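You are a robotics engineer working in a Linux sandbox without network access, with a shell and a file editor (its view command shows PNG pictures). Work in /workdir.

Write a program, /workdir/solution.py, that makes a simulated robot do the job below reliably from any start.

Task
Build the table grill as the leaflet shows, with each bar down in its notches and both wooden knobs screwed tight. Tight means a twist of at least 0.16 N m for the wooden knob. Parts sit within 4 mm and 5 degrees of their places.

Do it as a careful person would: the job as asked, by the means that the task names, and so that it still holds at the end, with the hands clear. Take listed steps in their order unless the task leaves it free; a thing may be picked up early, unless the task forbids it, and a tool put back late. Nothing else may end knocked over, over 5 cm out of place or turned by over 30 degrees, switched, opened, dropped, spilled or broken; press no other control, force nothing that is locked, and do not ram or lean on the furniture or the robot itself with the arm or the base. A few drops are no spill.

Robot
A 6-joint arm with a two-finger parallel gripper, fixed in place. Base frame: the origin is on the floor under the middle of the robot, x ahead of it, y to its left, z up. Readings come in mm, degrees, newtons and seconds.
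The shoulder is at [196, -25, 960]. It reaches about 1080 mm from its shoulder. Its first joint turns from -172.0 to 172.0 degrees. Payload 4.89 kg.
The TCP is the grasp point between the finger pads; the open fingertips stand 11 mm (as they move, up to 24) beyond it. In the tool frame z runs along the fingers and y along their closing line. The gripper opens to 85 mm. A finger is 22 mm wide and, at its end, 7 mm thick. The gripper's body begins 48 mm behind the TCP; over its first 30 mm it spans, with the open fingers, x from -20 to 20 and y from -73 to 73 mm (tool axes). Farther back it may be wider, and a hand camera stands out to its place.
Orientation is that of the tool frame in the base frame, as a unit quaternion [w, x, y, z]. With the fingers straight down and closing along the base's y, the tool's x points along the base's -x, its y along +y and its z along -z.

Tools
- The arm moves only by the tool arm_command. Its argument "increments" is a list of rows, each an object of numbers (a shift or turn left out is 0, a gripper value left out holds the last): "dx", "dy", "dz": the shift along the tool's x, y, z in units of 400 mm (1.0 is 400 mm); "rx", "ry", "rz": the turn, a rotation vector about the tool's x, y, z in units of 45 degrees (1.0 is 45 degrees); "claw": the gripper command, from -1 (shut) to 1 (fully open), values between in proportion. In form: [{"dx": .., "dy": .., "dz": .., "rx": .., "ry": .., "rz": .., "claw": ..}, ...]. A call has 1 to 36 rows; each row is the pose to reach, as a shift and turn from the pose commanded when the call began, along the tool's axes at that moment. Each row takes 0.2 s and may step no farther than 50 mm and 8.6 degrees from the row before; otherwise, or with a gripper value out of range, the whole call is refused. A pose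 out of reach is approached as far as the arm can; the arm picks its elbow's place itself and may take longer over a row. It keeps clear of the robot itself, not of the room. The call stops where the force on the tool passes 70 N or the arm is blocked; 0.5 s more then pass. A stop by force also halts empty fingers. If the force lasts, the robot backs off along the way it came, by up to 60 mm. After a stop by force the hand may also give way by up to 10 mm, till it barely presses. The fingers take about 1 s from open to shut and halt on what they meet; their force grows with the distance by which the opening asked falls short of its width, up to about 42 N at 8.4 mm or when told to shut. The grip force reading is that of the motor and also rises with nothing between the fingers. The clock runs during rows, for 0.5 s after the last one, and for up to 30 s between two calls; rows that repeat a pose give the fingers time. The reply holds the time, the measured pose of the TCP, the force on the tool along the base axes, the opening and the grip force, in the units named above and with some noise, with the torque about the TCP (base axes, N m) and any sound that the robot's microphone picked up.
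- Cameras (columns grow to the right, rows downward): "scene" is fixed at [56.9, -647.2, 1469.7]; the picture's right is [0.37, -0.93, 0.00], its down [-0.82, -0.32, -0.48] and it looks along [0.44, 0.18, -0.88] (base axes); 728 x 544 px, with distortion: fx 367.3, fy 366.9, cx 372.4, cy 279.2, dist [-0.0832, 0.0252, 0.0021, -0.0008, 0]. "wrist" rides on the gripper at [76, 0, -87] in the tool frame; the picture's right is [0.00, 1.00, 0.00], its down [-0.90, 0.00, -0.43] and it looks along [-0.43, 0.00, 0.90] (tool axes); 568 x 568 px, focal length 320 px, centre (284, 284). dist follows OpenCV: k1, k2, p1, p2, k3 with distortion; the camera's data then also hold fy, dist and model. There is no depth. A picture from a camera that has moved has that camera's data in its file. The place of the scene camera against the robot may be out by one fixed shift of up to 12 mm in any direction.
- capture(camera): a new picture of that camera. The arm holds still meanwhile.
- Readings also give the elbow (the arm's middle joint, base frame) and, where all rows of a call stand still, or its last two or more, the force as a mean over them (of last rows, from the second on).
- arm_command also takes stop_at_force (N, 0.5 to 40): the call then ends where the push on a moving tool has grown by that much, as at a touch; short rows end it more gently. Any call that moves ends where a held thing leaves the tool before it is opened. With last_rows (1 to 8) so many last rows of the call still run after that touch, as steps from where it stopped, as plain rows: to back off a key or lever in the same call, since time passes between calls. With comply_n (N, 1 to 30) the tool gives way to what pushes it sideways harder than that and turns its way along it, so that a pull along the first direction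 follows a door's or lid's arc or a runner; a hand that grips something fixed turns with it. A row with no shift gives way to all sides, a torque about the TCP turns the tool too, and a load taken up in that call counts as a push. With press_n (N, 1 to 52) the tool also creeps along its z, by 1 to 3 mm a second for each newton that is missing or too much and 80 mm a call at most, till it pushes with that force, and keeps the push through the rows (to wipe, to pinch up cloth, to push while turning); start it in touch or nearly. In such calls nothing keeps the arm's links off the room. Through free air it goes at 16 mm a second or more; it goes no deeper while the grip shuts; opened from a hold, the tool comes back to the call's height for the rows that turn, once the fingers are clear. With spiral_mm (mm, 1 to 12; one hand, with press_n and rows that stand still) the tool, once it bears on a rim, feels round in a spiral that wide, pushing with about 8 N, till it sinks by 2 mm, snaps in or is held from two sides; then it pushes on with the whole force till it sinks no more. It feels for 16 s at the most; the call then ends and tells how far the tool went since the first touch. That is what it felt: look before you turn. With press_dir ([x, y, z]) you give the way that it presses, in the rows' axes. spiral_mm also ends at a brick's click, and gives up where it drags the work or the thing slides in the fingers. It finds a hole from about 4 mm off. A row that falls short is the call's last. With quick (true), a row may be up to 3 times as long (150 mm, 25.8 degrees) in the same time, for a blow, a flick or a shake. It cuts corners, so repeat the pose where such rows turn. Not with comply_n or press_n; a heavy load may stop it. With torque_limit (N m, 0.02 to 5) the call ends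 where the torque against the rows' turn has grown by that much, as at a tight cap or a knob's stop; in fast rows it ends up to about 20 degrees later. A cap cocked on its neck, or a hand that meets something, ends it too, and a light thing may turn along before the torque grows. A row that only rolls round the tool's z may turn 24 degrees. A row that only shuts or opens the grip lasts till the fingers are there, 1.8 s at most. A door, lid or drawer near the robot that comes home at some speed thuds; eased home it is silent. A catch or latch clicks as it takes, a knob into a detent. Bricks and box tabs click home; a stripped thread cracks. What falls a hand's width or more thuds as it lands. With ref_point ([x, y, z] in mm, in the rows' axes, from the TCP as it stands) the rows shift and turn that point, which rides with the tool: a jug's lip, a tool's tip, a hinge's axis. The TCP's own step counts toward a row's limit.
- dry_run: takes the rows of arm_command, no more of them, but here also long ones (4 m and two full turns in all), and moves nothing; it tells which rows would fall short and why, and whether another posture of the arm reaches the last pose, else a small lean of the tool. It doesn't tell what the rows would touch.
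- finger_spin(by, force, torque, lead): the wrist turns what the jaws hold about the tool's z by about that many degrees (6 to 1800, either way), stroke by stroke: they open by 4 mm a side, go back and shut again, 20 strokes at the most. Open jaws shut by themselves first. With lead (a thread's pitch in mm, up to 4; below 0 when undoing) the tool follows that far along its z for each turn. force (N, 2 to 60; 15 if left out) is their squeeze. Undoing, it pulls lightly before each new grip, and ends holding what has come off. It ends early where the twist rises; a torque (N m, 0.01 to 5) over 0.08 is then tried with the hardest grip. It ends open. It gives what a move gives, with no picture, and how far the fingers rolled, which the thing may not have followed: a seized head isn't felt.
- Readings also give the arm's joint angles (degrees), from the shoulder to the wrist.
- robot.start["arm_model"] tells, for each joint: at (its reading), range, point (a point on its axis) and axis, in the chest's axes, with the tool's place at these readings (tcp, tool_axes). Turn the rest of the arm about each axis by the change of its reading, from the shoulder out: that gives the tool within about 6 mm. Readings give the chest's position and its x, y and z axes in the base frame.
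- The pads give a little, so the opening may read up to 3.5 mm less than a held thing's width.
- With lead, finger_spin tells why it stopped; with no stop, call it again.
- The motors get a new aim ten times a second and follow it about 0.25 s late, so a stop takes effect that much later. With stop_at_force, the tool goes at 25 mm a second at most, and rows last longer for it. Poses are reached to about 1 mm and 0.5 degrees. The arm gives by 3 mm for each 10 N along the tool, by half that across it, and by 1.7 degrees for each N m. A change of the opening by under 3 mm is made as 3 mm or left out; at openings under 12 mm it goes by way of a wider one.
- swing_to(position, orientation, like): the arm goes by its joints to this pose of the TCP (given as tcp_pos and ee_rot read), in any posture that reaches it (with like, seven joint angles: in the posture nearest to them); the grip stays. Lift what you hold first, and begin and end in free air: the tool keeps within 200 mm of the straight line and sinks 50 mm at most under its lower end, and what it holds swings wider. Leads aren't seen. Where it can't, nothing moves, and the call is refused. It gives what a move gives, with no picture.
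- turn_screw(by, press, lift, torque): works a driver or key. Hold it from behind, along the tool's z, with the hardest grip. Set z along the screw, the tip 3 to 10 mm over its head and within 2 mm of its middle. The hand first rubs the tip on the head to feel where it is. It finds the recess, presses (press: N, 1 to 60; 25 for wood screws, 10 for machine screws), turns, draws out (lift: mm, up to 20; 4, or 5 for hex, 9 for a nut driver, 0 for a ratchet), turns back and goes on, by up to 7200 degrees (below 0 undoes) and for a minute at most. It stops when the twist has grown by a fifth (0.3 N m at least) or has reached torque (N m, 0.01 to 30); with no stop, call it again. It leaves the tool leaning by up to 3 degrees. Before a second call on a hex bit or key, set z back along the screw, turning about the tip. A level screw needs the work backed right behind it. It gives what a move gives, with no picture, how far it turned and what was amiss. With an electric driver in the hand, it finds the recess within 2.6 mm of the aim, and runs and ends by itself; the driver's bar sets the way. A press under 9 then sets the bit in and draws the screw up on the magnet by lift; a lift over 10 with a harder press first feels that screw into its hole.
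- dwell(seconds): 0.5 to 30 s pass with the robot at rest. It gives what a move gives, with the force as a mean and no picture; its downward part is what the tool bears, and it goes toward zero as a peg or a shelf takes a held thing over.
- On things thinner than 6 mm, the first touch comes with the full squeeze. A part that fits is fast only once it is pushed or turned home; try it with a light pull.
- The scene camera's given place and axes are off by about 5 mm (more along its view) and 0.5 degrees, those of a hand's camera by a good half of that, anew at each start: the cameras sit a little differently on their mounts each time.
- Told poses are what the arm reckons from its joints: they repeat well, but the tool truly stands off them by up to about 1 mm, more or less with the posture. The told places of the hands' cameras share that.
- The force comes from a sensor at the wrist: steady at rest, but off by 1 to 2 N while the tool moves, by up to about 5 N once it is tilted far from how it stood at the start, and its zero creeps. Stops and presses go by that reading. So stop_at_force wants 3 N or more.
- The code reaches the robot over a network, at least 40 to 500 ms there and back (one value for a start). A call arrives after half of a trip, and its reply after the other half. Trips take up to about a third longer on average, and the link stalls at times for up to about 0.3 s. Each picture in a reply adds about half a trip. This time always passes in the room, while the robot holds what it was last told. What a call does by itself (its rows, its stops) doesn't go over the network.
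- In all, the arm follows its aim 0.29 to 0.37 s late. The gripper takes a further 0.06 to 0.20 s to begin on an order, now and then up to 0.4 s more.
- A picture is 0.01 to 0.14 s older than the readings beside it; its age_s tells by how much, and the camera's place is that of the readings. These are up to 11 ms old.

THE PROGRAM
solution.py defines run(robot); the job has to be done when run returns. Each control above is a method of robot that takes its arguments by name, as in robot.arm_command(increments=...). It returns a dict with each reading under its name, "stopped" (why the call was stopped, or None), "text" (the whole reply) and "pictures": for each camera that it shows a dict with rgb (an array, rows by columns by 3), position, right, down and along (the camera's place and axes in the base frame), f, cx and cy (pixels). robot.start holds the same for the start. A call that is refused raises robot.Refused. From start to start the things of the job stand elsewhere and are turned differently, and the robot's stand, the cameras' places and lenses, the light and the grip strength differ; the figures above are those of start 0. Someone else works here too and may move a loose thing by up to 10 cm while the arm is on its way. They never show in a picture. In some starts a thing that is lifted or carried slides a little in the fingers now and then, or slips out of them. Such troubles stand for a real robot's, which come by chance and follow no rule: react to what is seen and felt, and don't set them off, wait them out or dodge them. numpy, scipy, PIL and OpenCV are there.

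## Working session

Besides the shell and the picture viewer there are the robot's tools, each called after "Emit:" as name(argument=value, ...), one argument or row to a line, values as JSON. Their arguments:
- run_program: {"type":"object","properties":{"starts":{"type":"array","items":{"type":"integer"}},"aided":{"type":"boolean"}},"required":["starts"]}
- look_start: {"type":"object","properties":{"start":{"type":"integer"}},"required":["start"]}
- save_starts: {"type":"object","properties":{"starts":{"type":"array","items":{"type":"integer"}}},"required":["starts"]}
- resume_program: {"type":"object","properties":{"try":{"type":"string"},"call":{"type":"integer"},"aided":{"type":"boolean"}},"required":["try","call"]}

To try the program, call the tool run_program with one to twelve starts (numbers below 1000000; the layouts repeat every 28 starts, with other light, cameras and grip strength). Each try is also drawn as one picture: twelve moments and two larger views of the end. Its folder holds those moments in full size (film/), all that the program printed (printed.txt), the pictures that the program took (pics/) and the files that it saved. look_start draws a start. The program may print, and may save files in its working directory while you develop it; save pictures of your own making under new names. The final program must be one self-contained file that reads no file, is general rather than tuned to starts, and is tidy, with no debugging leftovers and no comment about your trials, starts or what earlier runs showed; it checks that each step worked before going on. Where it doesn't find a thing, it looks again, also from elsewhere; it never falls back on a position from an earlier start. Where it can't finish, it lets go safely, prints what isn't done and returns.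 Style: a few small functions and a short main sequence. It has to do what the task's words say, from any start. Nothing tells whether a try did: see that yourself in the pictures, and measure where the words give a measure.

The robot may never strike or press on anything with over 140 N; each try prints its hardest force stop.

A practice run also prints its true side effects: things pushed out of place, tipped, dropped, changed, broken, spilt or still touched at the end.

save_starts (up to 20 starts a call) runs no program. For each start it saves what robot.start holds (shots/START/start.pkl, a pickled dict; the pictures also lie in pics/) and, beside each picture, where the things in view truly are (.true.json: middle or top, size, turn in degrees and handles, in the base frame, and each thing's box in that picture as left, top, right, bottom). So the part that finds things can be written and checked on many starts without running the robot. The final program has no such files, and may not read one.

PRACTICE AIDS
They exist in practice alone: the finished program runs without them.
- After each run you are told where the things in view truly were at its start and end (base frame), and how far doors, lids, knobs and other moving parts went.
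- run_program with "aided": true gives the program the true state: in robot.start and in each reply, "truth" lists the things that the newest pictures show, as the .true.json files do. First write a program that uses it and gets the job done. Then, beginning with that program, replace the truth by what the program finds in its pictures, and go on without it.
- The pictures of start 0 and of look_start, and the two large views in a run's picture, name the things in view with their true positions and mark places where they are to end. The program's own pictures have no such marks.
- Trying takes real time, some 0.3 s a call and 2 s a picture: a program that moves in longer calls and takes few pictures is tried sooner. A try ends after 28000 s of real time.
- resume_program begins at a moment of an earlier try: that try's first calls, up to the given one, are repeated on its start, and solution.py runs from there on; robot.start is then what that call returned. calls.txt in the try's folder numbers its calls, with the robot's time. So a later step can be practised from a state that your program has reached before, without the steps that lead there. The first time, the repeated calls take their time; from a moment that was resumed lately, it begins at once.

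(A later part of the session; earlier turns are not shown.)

View /workdir/dev/t.png

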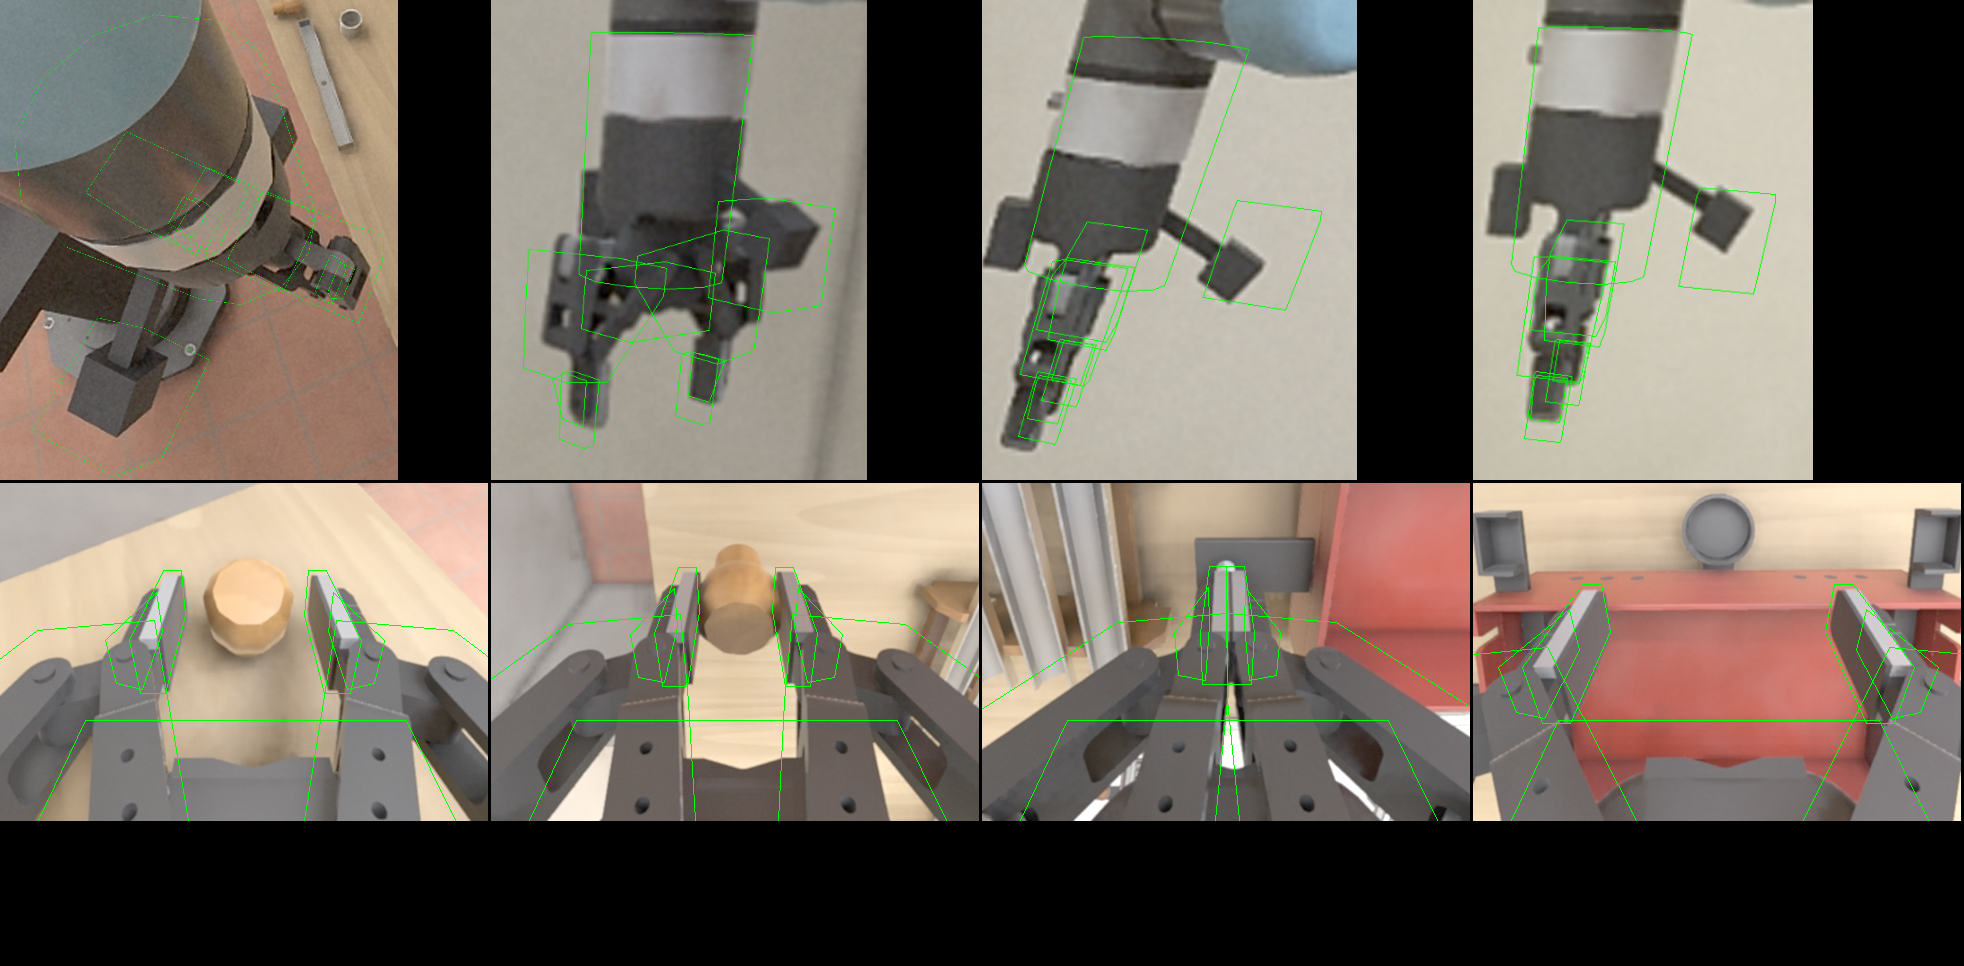

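```bash
cd /workdir; ls; ls dev runs; cat dev/core.py
```

```text
dev
pics
runs
shots
solution.py
start0
dev:
all10.pkl
arm2.py
base.py
core.py
ex1.py
ex2.py
ex3.py
fb10.pkl
fit2.py
fit3.py
fitdims.py
hand.py
m0.png
m18.png
m27.png
m9.png
models.py
mont.py
reach.py
t.png
t2.png
tile.py
truth.py
vis.py

runs:
002_start1
004_start4
005_start4
006_start7
007_start10
008_start10
009_start10
010_start10
011_start10
012_start10
import numpy as np, cv2
from scipy.spatial import ConvexHull
from scipy.spatial.transform import Rotation as Rot

def frame(xyz=(0,0,0), yaw=0., pitch=0., roll=0.):
    T=np.eye(4); T[:3,:3]=Rot.from_euler('ZYX',[yaw,pitch,roll],degrees=True).as_matrix(); T[:3,3]=xyz; return T
def twist(v):
    T=np.eye(4); T[:3,:3]=Rot.from_rotvec(v[3:]).as_matrix(); T[:3,3]=v[:3]; return T
inv=np.linalg.inv
def apply(T,P): return np.asarray(P,float)@T[:3,:3].T+T[:3,3]
def yaw_of(T): return np.degrees(np.arctan2(T[1,0],T[0,0]))
def box(x,y,z): return np.array([(a,b,c) for a in x for b in y for c in z],float)
def rod(x,y,profile,n=24,phase=0.):
    a=(np.arange(n)+phase)*2*np.pi/n
    return np.array([(x+r*np.cos(t),y+r*np.sin(t),z) for r,z in profile for t in a])
def tube(x,y,r0,r1,z0,z1,n=24):
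    ring=rod(x,y,[(r0,z0),(r1,z0),(r0,z1),(r1,z1)],n).reshape(4,n,3)
    return [ring[:,[i,i-1]].reshape(-1,3) for i in range(n)]
def plate(xz,y): return np.array([(a,b,c) for a,c in xz for b in y],float)
def mirror(solids,axis):
    f=np.ones(3); f[axis]=-1
    return list(solids)+[s*f for s in solids]

class Shape:
    def __init__(s,solids,step=3.,like=None):
        s.solids=solids
        if like is not None:
            s.__dict__.update({k:v for k,v in like.__dict__.items() if k!='solids'})
            V=np.vstack(solids); s.P=V[s.ia]*(1-s.t[:,None])+V[s.ib]*s.t[:,None]; return
        s.planes=[];rows=[];off=0
        for k,v in enumerate(solids):
            h=ConvexHull(v); s.planes.append(np.unique(np.round(h.equations,5),axis=0))
            for i,nb in enumerate(h.neighbors):
                for j in nb:
                    n1,n2=h.equations[i,:3],h.equations[j,:3]
                    if j>i and n1@n2<0.9999:
                        a,b=np.intersect1d(h.simplices[i],h.simplices[j])
                        L=np.linalg.norm(v[a]-v[b]); m=int(max(L/step,L>1.4))
                        for t in (np.arange(m)+.5)/max(m,1):
                            rows.append([*(v[a]*(1-t)+v[b]*t),*((v[b]-v[a])/L),*n1,*n2,a+off,b+off,t,k])
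            off+=len(v)
        r=np.array(rows); P,N1,N2=r[:,:3],r[:,6:9],r[:,9:12]
        buried=np.zeros(len(r),bool)
        for a,b in((N1,N2),(N2,N1)):
            inward=a*(a*b).sum(1)[:,None]-b; inward/=np.linalg.norm(inward,axis=1)[:,None]
            buried|=s.inside(P+0.2*a+0.2*inward)
        r=r[~buried]
        s.P,s.T,s.N1,s.N2=r[:,:3],r[:,3:6],r[:,6:9],r[:,9:12]
        s.ia,s.ib,s.t,s.k=r[:,12].astype(int),r[:,13].astype(int),r[:,14],r[:,15].astype(int)
    def inside(s,P):
        return np.any([(P@p[:,:3].T+p[:,3]<0).all(1) for p in s.planes],0)
    def hides(s,P,eye,shrink=0.15):
        hid=np.zeros(len(P),bool)
        for p in s.planes:
            a=P@p[:,:3].T+p[:,3]+shrink; b=p[:,:3]@eye+p[:,3]+shrink
            with np.errstate(all='ignore'): t=a/(a-b)
            t0=np.where(a>0,np.where(b<0,t,9),0).max(1); t1=np.where((b>0)&(a<=0),t,1).min(1)
            hid|=t0<t1
        return hid
    def seen(s,eye):
        f1=((eye-s.P)*s.N1).sum(1)>0; f2=((eye-s.P)*s.N2).sum(1)>0
        i=np.flatnonzero((f1!=f2)|(f1&((s.N1*s.N2).sum(1)<0.8)))
        return i[~s.hides(s.P[i],eye)]

class View:
    def __init__(s,pic):
        s.told=np.eye(4); s.told[:3]=np.array([pic['right'],pic['down'],pic['along'],pic['position']]).T
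        s.told[:3,:3]=Rot.from_matrix(s.told[:3,:3]).as_matrix()
        s.f=pic['f']; s.c=np.array([pic['cx'],pic['cy']])-.5; s.rgb=pic['rgb']
        s.img=cv2.GaussianBlur(np.log(pic['rgb'].astype(np.float32)+25),(0,0),0.6)
        s.pose=s.told
    def pix(s,P,pose=None):
        q=apply(inv(s.pose if pose is None else pose),P); return q[...,:2]/np.maximum(q[...,2:],1)*s.f+s.c
    def free(s,u):
        return (u>6).all(1)&(u<561).all(1)&((u[:,1]<338)|((abs(u[:,0]-284)<102)&(u[:,1]<490)))
    def at(s,u):
        u=u.astype(np.float32); sh=u.shape[:-1]; u=u.reshape(sh[0],-1,2)
        return cv2.remap(s.img,u[...,0],u[...,1],cv2.INTER_CUBIC,borderMode=cv2.BORDER_REPLICATE).reshape(*sh,3)

def matches(view,shape,T,sigma,others=()):
    i=shape.seen(apply(inv(T),view.pose[:3,3])); P=apply(T,shape.P[i]); u=view.pix(P)
    ok=view.free(u)
    for o,To in others: ok&=~o.hides(apply(inv(To),P),apply(inv(To),view.pose[:3,3]),-1)
    t=view.pix(apply(T,shape.P[i]+shape.T[i]))-u; L=np.linalg.norm(t,axis=1)
    ok&=L>0.3*view.f/np.linalg.norm(P-view.pose[:3,3],axis=1)
    i,u,t=i[ok],u[ok],t[ok]/L[ok,None]
    if not len(i): return i,u,t,np.zeros(0),np.zeros(0)
    n=np.c_[-t[:,1],t[:,0]]
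    s=np.arange(-np.ceil(2*sigma+2),np.ceil(2*sigma+2)+.1,.5)
    prof=view.at(u[:,None,None]+s[None,:,None,None]*n[:,None,None]+np.array([-1.5,0,1.5])[None,None,:,None]*t[:,None,None]).mean(2)
    g=np.linalg.norm(prof[:,2:]-prof[:,:-2],axis=2); a,b,c=g[:,:-2],g[:,1:-1],g[:,2:]
    off=s[2:-2]+0.25*(a-c)/np.minimum(a-2*b+c,-1e-6)
    w=np.where((b>=a)&(b>c),b**2/(b**2+0.07**2)*np.exp(-.5*(off/sigma)**2),0)
    j=w.argmax(1); r=np.arange(len(i))
    return i,u,n,np.where(w[r,j]>0,off[r,j],0),w[r,j]

def draw(view,items,scale=3,pad=15):
    im=cv2.resize((255*(view.rgb[:,:,::-1]/255.)**.75).astype(np.uint8),None,fx=scale,fy=scale,interpolation=cv2.INTER_CUBIC); U=[]
    for shape,T in items:
        i,u,n,off,w=matches(view,shape,T,1.)
        for p,ww in zip((u+.5)*scale-.5,w): cv2.circle(im,(int(p[0]*16),int(p[1]*16)),16,(0,255,0) if ww>.3 else (255,80,0),-1,cv2.LINE_AA,4)
        U.append(u)
    U=np.vstack(U)
    if not len(U): return im[:10,:10]
    a=np.maximum((U.min(0)-pad)*scale,0).astype(int); b=((U.max(0)+pad)*scale).astype(int)
    return im[a[1]:b[1],a[0]:b[0]]
```

```bash
cd /workdir; cat dev/models.py; cat dev/fitdims.py; cat dev/hand.py; cat dev/arm2.py; cat dev/ex3.py
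```

```text
from core import *
from types import SimpleNamespace as NS
def firebox(p):
    S=[box((-p.L,p.L),(p.W-p.t,p.W),(p.z0,p.H)),box((-p.L,p.L),(-p.W+p.t,-p.W),(p.z0,p.H)),box((-p.L,p.L),(-p.W,p.W),(p.z0,p.z0+3))]
    e=[]
    x=(p.L-p.t,p.L)
    def yz(pts): return np.array([(a,b,c) for b,c in pts for a in x],float)
    def tooth(y0,y1,c0,c1): return yz([(y0,p.z0),(y1,p.z0),(y1,p.H-p.ch),(y1-c1,p.H),(y0+c0,p.H),(y0,p.H-p.ch)])
    e+=[tooth(-p.W,-p.sy-p.sw,0,p.cw),tooth(-p.sy+p.sw,p.sy-p.sw,p.cw,p.cw),tooth(p.sy+p.sw,p.W,p.cw,0)]
    e+=[box(x,(-p.sy-4,-p.sy+4),(p.z0,p.s0)),box(x,(p.sy-4,p.sy+4),(p.z0,p.s1))]
    e+=[box((p.L-1,p.tx),(-p.ty,p.ty),(p.tz0,p.tz)),rod(p.sx,0,[(p.sr,p.tz-1),(p.sr,p.sz)],16)]
    e+=[box((p.lx,p.L-1),(-p.ly,p.ly),(p.lz0,p.lz))]
    e+=[box((p.bx0,p.bx1),(-p.W+1,p.by0),(p.bz0,p.bz)),box((p.bx0,p.bx1),(p.by0,p.by1),(p.bz0,p.bh)),box((p.bx0,p.bx1),(p.by2,p.by3),(p.bz0,p.bh)),box((p.bx2,p.bx1),(p.by0,p.by3),(p.bz0,p.bh))]
    S+=mirror(e,0)+tube(0,p.ry,p.r0,p.r1,p.rz0,p.rz1)+[rod(0,p.ry,[(p.r1,p.rz0),(p.r1,p.rz)])]
    return S
P_firebox=dict(L=118,W=70,t=3,z0=30,H=86,ch=4,cw=1.5,sy=50,sw=2.5,s0=70,s1=75,tx=172,ty=13,tz0=62,tz=66,sx=158,sr=4,sz=84,lx=102,ly=66.9,lz0=45,lz=58,
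  bx0=102,bx1=118,bx2=115,by0=-111,by1=-108,by2=-84,by3=-81,bz0=66,bz=70,bh=78,ry=-96,r0=20,r1=23,rz0=20,rz=24,rz1=34)
def tray(L,W,t,H,f): return mirror([box((-L,L),(W-t,W),(0,H))],1)+mirror([box((L-t,L),(-W,W),(0,H))],0)+[box((-L,L),(-W,W),(0,f))]
def pan(p): return mirror([np.array([(a*(p.L-d),p.W-d-b,z) for a in(-1,1) for b in(0,p.t) for d,z in((p.d,0),(0,p.H))])],1)+mirror([np.array([(p.L-d-b,a*(p.W-d),z) for a in(-1,1) for b in(0,p.t) for d,z in((p.d,0),(0,p.H))])],0)+[box((-p.L+p.d,p.L-p.d),(-p.W+p.d,p.W-p.d),(0,2))]+[box((-p.hx,p.hx),(-p.hy,p.hy),(1,p.hz))]
P_pan=dict(L=100,W=64.5,t=1.5,H=11,hx=6,hy=23,hz=19,d=2)
def gutter(p): return tray(p.L,p.W,p.t,p.H,2)
P_gutter=dict(L=113.5,W=11,t=2,H=19)
def grate(p):
    return mirror([box((-p.L,p.L),(p.W-p.b0,p.W),(0,p.H))]+[box((-p.L,p.L),(p.pi*k-p.b,p.pi*k+p.b),(0,p.H)) for k in range(4)],1)+mirror([box((p.L-p.e,p.L),(-p.W,p.W),(0,p.H))],0)+[box((-p.m,p.m),(-p.W,p.W),(0,p.H)),box((-p.hx,p.hx),(-p.hy,p.hy),(1,p.hz))]
P_grate=dict(L=113,W=65,b0=6,b=3,pi=15.4,H=4,e=6,m=4,hx=5,hy=20,hz=21)
def comb(p):
    y=(-p.t,p.t)
    half=[plate([(0,0),(p.kx-p.kc,0),(p.kx,p.kz-2),(p.kx,p.kz+1),(0,p.kz+1)],y),
      plate([(95,p.kz),(p.L,p.kz),(p.L,p.ez),(p.ex,p.H),(95+p.nw,p.H),(95,p.nz)],y)]
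    return mirror(half,0)+[plate([(x-19,p.kz),(x+19,p.kz),(x+19,p.nz),(x+19-p.nw,p.H),(x-19+p.nw,p.H),(x-19,p.nz)],y) for x in(-76,-38,0,38,76)]
P_comb=dict(t=2,L=126,kx=113,kc=4,kz=7,H=51,nz=36,nw=15,ez=38,ex=117)
def bar(p):
    y=(-p.L,p.L)
    return mirror([plate([(0,p.z0),(p.W,p.z1),(p.W-p.t,p.z1+.4*p.t),(0,p.z0+1.4*p.t)],y),box((p.W-p.t,p.W),y,(p.z1,p.H))],0)
P_bar=dict(L=95,W=12,t=1.6,z0=6,z1=17,H=23)
def cup(p): return tube(0,0,p.r0,p.r1,0,p.H)+[rod(0,0,[(p.r1,0),(p.r1,3)])]
P_cup=dict(r0=15,r1=18,H=31)
def knob(p):
    k=1
    return [rod(0,0,[(p.rn,0),(p.rn,p.z0+1)]),rod(0,0,[(p.r0*k,p.z0),(p.r*k,p.z1),(p.r*k,p.z2),(p.r3*k,p.H)],8,0)]
P_knob=dict(rn=11,z0=17,r0=12,r=16,z1=22,z2=39,r3=12,H=45)
import sys,pickle,os; sys.path.insert(0,'dev')
from models import *; import models, vis, glob
np.set_printoptions(precision=2,suppress=True,linewidth=200)
def bundle(views,name,poses,mount,par,free,dof,fitmount,sigmas=(4,3,2,2,1.5,1,1,.8,.8),others=()):
    build=getattr(models,name); par=dict(par); par0=dict(par); poses=list(poses)
    for it,sg in enumerate(sigmas):
        fr=free if it>=2 else []
        sh=Shape(build(NS(**par)))
        dsh=[Shape(build(NS(**{**par,k:par[k]+.05})),like=sh) for k in fr]
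        N=len(fr)+6+len(dof)*len(poses); A=np.zeros((N,N)); b=np.zeros(N); tot=[]
        for v in views:
            v.pose=v.told@mount
            for m,T in enumerate(poses):
                if np.linalg.norm(v.pose[:3,3]-T[:3,3])>400: continue
                i,u,n,off,w=matches(v,sh,T,sg,list(others)+[(sh,o) for o in poses if o is not T])
                if len(i)<10: continue
                J=np.zeros((len(i),N))
                for k,d in enumerate(dsh): J[:,k]=((v.pix(apply(T,d.P[i]))-u)*n).sum(1)/.05
                W=apply(T,sh.P[i])
                for k in range(6):
                    e=np.zeros(6); e[k]=1e-3
                    if fitmount: J[:,len(fr)+k]=((v.pix(W,v.pose@twist(e))-u)*n).sum(1)/1e-3
                    if k in dof: J[:,len(fr)+6+m*len(dof)+dof.index(k)]=((v.pix(apply(frame(T[:3,3])@twist(e)@frame(-T[:3,3]),W))-u)*n).sum(1)/1e-3
                A+=J.T@(J*w[:,None]); b+=J.T@(w*off); tot.append(w)
        A+=np.eye(N)*.3
        for k,nm in enumerate(fr): b[k]+=.3*(par0[nm]-par[nm])
        x=np.linalg.solve(A,b)*(1.5)
        for k,nm in enumerate(fr): par[nm]+=x[k]
        mount=mount@twist(x[len(fr):len(fr)+6])
        for m,T in enumerate(poses):
            e=np.zeros(6); e[dof]=x[len(fr)+6+m*len(dof):][:len(dof)]
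            poses[m]=frame(T[:3,3])@twist(e)@frame(-T[:3,3])@T
    print(name,'score',np.concatenate(tot).mean().round(2),'mount',mount[:3,3],np.degrees(Rot.from_matrix(mount[:3,:3]).as_rotvec()))
    print({k:round(float(par[k]),2) for k in par})
    for T in poses: print('  pose',T[:3,3],round(yaw_of(T),2))
    return par,poses,mount
def views_of(run): return [View(vis.load(f)) for f in sorted(glob.glob(run+'/pics/*wrist.png'))]
if __name__=='__main__':
    V=views_of('runs/007_start10')
    free=[k for k in P_firebox if k not in('H','ly','lz0')]
    par,poses,mount=bundle(V[1:16],'firebox',[frame((755.5,100,750),-90)],np.eye(4),P_firebox,[],[0,1,5],True,(6,5,4,3,2,2,1.5))
    par,poses,mount=bundle(V[1:16],'firebox',poses,mount,par,free,[0,1,5],True,(2,2,2,2,1.5,1.5,1.5,1,1,1,.8,.8))
    pickle.dump((par,poses,mount),open('dev/fb10.pkl','wb'))
    sh=Shape(firebox(NS(**par)),2)
    cv2.imwrite('dev/t.png',vis.stack([draw(V[i],[(sh,poses[0])],2.2)[:760,:950] for i in(6,10,13,15)],2))
import sys,pickle; sys.path.insert(0,'dev')
from core import *; import vis
def tip(w): return np.interp(w,[0,20,40,60,85],[23.8,24.1,22.4,18.7,10.7])
def hand(w):
    t,h=tip(w),w/2
    def yz(pts,x): return np.array([(a,b,c) for b,c in pts for a in(-x,x)],float)
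    finger=[yz([(h,t),(h+7,t),(h+8,t-38),(h,t-38)],11),yz([(h+7,t-12),(h+16,t-36),(h+7,t-38)],9),
            yz([(h,t-38),(h+30,t-42),(66+w/12,-66),(66+w/12,-95),(6,-85),(6,-70)],18)]
    return mirror(finger,1)+[box((-20,20),(-30,30),(-48,-80)),rod(0,0,[(40,-78),(42,-200)],12),box((62,105),(-18,18),(-78,-125))]
if __name__=='__main__':
    ims=[]
    for s in (0,4,3,7):
        d=pickle.load(open(f'shots/{s}/start.pkl','rb')); c=d['pictures']['scene']; q=d['ee_rot']
        T=np.eye(4); T[:3,:3]=Rot.from_quat([q[1],q[2],q[3],q[0]]).as_matrix(); T[:3,3]=d['tcp_pos']
        R=np.array([c['right'],c['down'],c['along']]); K=np.array([[c['f'],0,c['cx']],[0,c['fy'],c['cy']],[0,0,1]])
        k=4; im=cv2.resize((255*(c['rgb'][:,:,::-1]/255.)**.6).astype(np.uint8),None,fx=k,fy=k,interpolation=cv2.INTER_CUBIC);U=[]
        for S in hand(85):
            u=cv2.projectPoints((apply(T,S)-c['position'])@R.T,np.zeros(3),np.zeros(3),K,c['dist'])[0]*k
            cv2.polylines(im,[cv2.convexHull(np.int32(u))],True,(0,255,0),1); U.append(u[:,0])
        U=np.vstack(U); a=np.maximum(U.min(0)-40,0).astype(int); b=(U.max(0)+40).astype(int); im=im[a[1]:b[1],a[0]:b[0]]
        ims.append(cv2.resize(im,None,fx=480/im.shape[0],fy=480/im.shape[0]))
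    for f,w in (('runs/011_start10/pics/013_wrist',50),('runs/011_start10/pics/024_wrist',31.7),('runs/010_start10/pics/'+sorted(__import__('os').listdir('runs/010_start10/pics'))[-1][:-4],0),('runs/007_start10/pics/020_wrist',85)):
        c=vis.load(f); im=(255*(c['rgb'][:,:,::-1]/255.)**.6).astype(np.uint8).copy()
        M=np.array([[0,-.9035,-.4286,76.8],[1,0,0,-.4],[0,-.4286,.9035,-87.4],[0,0,0,1]])
        if w==85: M=M
        for S in hand(w)[:7]:
            q=apply(inv(M),S); u=q[:,:2]/np.maximum(q[:,2:],1)*320.2+284
            cv2.polylines(im,[cv2.convexHull(np.int32(u))],True,(0,255,0),1)
        ims.append(im[230:,40:-40])
    cv2.imwrite('dev/t.png',vis.stack(ims,4))
    for s in range(0,28,4):
        d=pickle.load(open(f'shots/{s}/start.pkl','rb')); q=d['ee_rot']
        T=np.eye(4); T[:3,:3]=Rot.from_quat([q[1],q[2],q[3],q[0]]).as_matrix(); T[:3,3]=d['tcp_pos']
        print((inv(T)@View(d['pictures']['wrist']).told).round(3)[:3].ravel())
import numpy as np, cv2, json
from scipy.spatial.transform import Rotation as Rot
np.set_printoptions(precision=2,suppress=True,linewidth=200)
def frame(xyz=(0,0,0), yaw=0., pitch=0., roll=0.):
    T=np.eye(4); T[:3,:3]=Rot.from_euler('ZYX',[yaw,pitch,roll],degrees=True).as_matrix(); T[:3,3]=xyz; return T
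inv=np.linalg.inv
DOWN=np.diag([-1.,1,-1,1])
def tool(xyz,yaw=0,tilt=0): return frame(xyz,yaw,-tilt)@DOWN
def pose_of(rep):
    q=rep['ee_rot']; T=np.eye(4); T[:3,:3]=Rot.from_quat([q[1],q[2],q[3],q[0]]).as_matrix(); T[:3,3]=rep['tcp_pos']; return T
def rv(T): return np.degrees(Rot.from_matrix(T[:3,:3]).as_rotvec())
class Arm:
    def __init__(s,robot):
        s.r=robot; s.rep=robot.start; s.T=pose_of(s.rep) if 'ee_rot' in s.rep else None; s.cmd=s.T; s.claw=1.0
    def take(s,rep,tag='',sync=False):
        s.rep=rep; s.T=pose_of(rep); e=s.T@inv(s.cmd)
        print(f"{rep['time']:.1f} {tag} at {s.T[:3,3]} err {s.T[:3,3]-s.cmd[:3,3]} {rv(e)} F{rep['wrist_force']} M{rep['moment']} op {rep['opening']} g {rep['gripper_force']} {rep['stopped'] or ''}")
        std=('time','tcp_pos','ee_rot','wrist_force','moment','opening','gripper_force','joint','elbow','chest')
        for l in rep['text'].split('\n'):
            if not l.startswith(std): print('     >',l[:400])
        if rep['stopped'] or sync: s.cmd=s.T
        return rep
    def go(s,T,mm=None,step=45,astep=8,hold=0,tag='',sync=False,**kw):
        if mm is not None: s.claw=mm/42.5-1
        while True:
            D=inv(s.cmd)@T; r=rv(D); n=max(1,int(np.ceil(max(np.linalg.norm(D[:3,3])/step,np.linalg.norm(r)/astep))))
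            fr=[min(1,i/n) for i in range(1,n+hold+1)][:36]
            rows=[dict(zip(('dx','dy','dz','rx','ry','rz','claw'),map(float,[*D[:3,3]*f/400,*r*f/45,s.claw]))) for f in fr]
            E=np.eye(4); E[:3,3]=D[:3,3]*fr[-1]; E[:3,:3]=Rot.from_rotvec(r*fr[-1],degrees=True).as_matrix(); s.cmd=s.cmd@E
            s.take(s.r.arm_command(increments=rows,**kw),tag,sync)
            if fr[-1]==1 or s.rep['stopped']: return s.rep
    def rel(s,d,**kw): return s.go(frame(d)@s.cmd,**kw)
    def grip(s,mm,**kw): return s.go(s.cmd,mm,tag='grip %.0f'%mm,**kw)
    def snap(s,cam='wrist',names=()):
        rep=s.r.capture(camera=cam)
        for t in rep.get('truth',[]):
            if any(n in t['name'] for n in names): print('     truth',t['name'],t['centre'],t['yaw'],t['tilt'],t['foot_top_z'],{k:v for k,v in t.items() if k not in('name','centre','yaw','tilt','foot_top_z','size')})
        return rep['pictures'][cam]
def run(robot):
    a=Arm(robot); a.T=a.cmd=tool((754.1,-57.5,868.8)); a.take(robot.dwell(seconds=.5),'',True); a.claw=47/42.5-1
    for i in range(3):
        r=a.take(robot.finger_spin(by=1080,force=20,lead=1.25,torque=0.25),'spin',True);a.snap(names=['knob','firebox'])
        print({k:v for k,v in r.items() if k not in('text','truth','pictures')})
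        if abs(r['fingers rolled'])<1000: break
    a.grip(0)
    for i in range(2):
        a.go(a.cmd@frame(yaw=20),astep=2,torque_limit=0.3,tag='tight',hold=0); a.snap(names=['knob','firebox'])
    a.grip(50); a.rel((0,0,80))
    B=frame((754.55,101.05,750),-90.02)
    G=B@tool((0,-68.5,86+5),180)
    a.go(frame((0,0,50))@G,25); a.go(G,step=15); a.grip(0)
    a.rel((30,0,0),step=5,tag='drag');a.snap(names=['firebox'])
    a.rel((30,20,0),step=5,tag='drag');a.snap(names=['firebox'])
    a.go(frame(a.cmd[:3,3],8)@frame(-a.cmd[:3,3])@a.cmd,astep=1,tag='turn');a.snap(names=['firebox'])
    a.grip(25);a.rel((0,0,80));a.snap(names=['firebox'])
```

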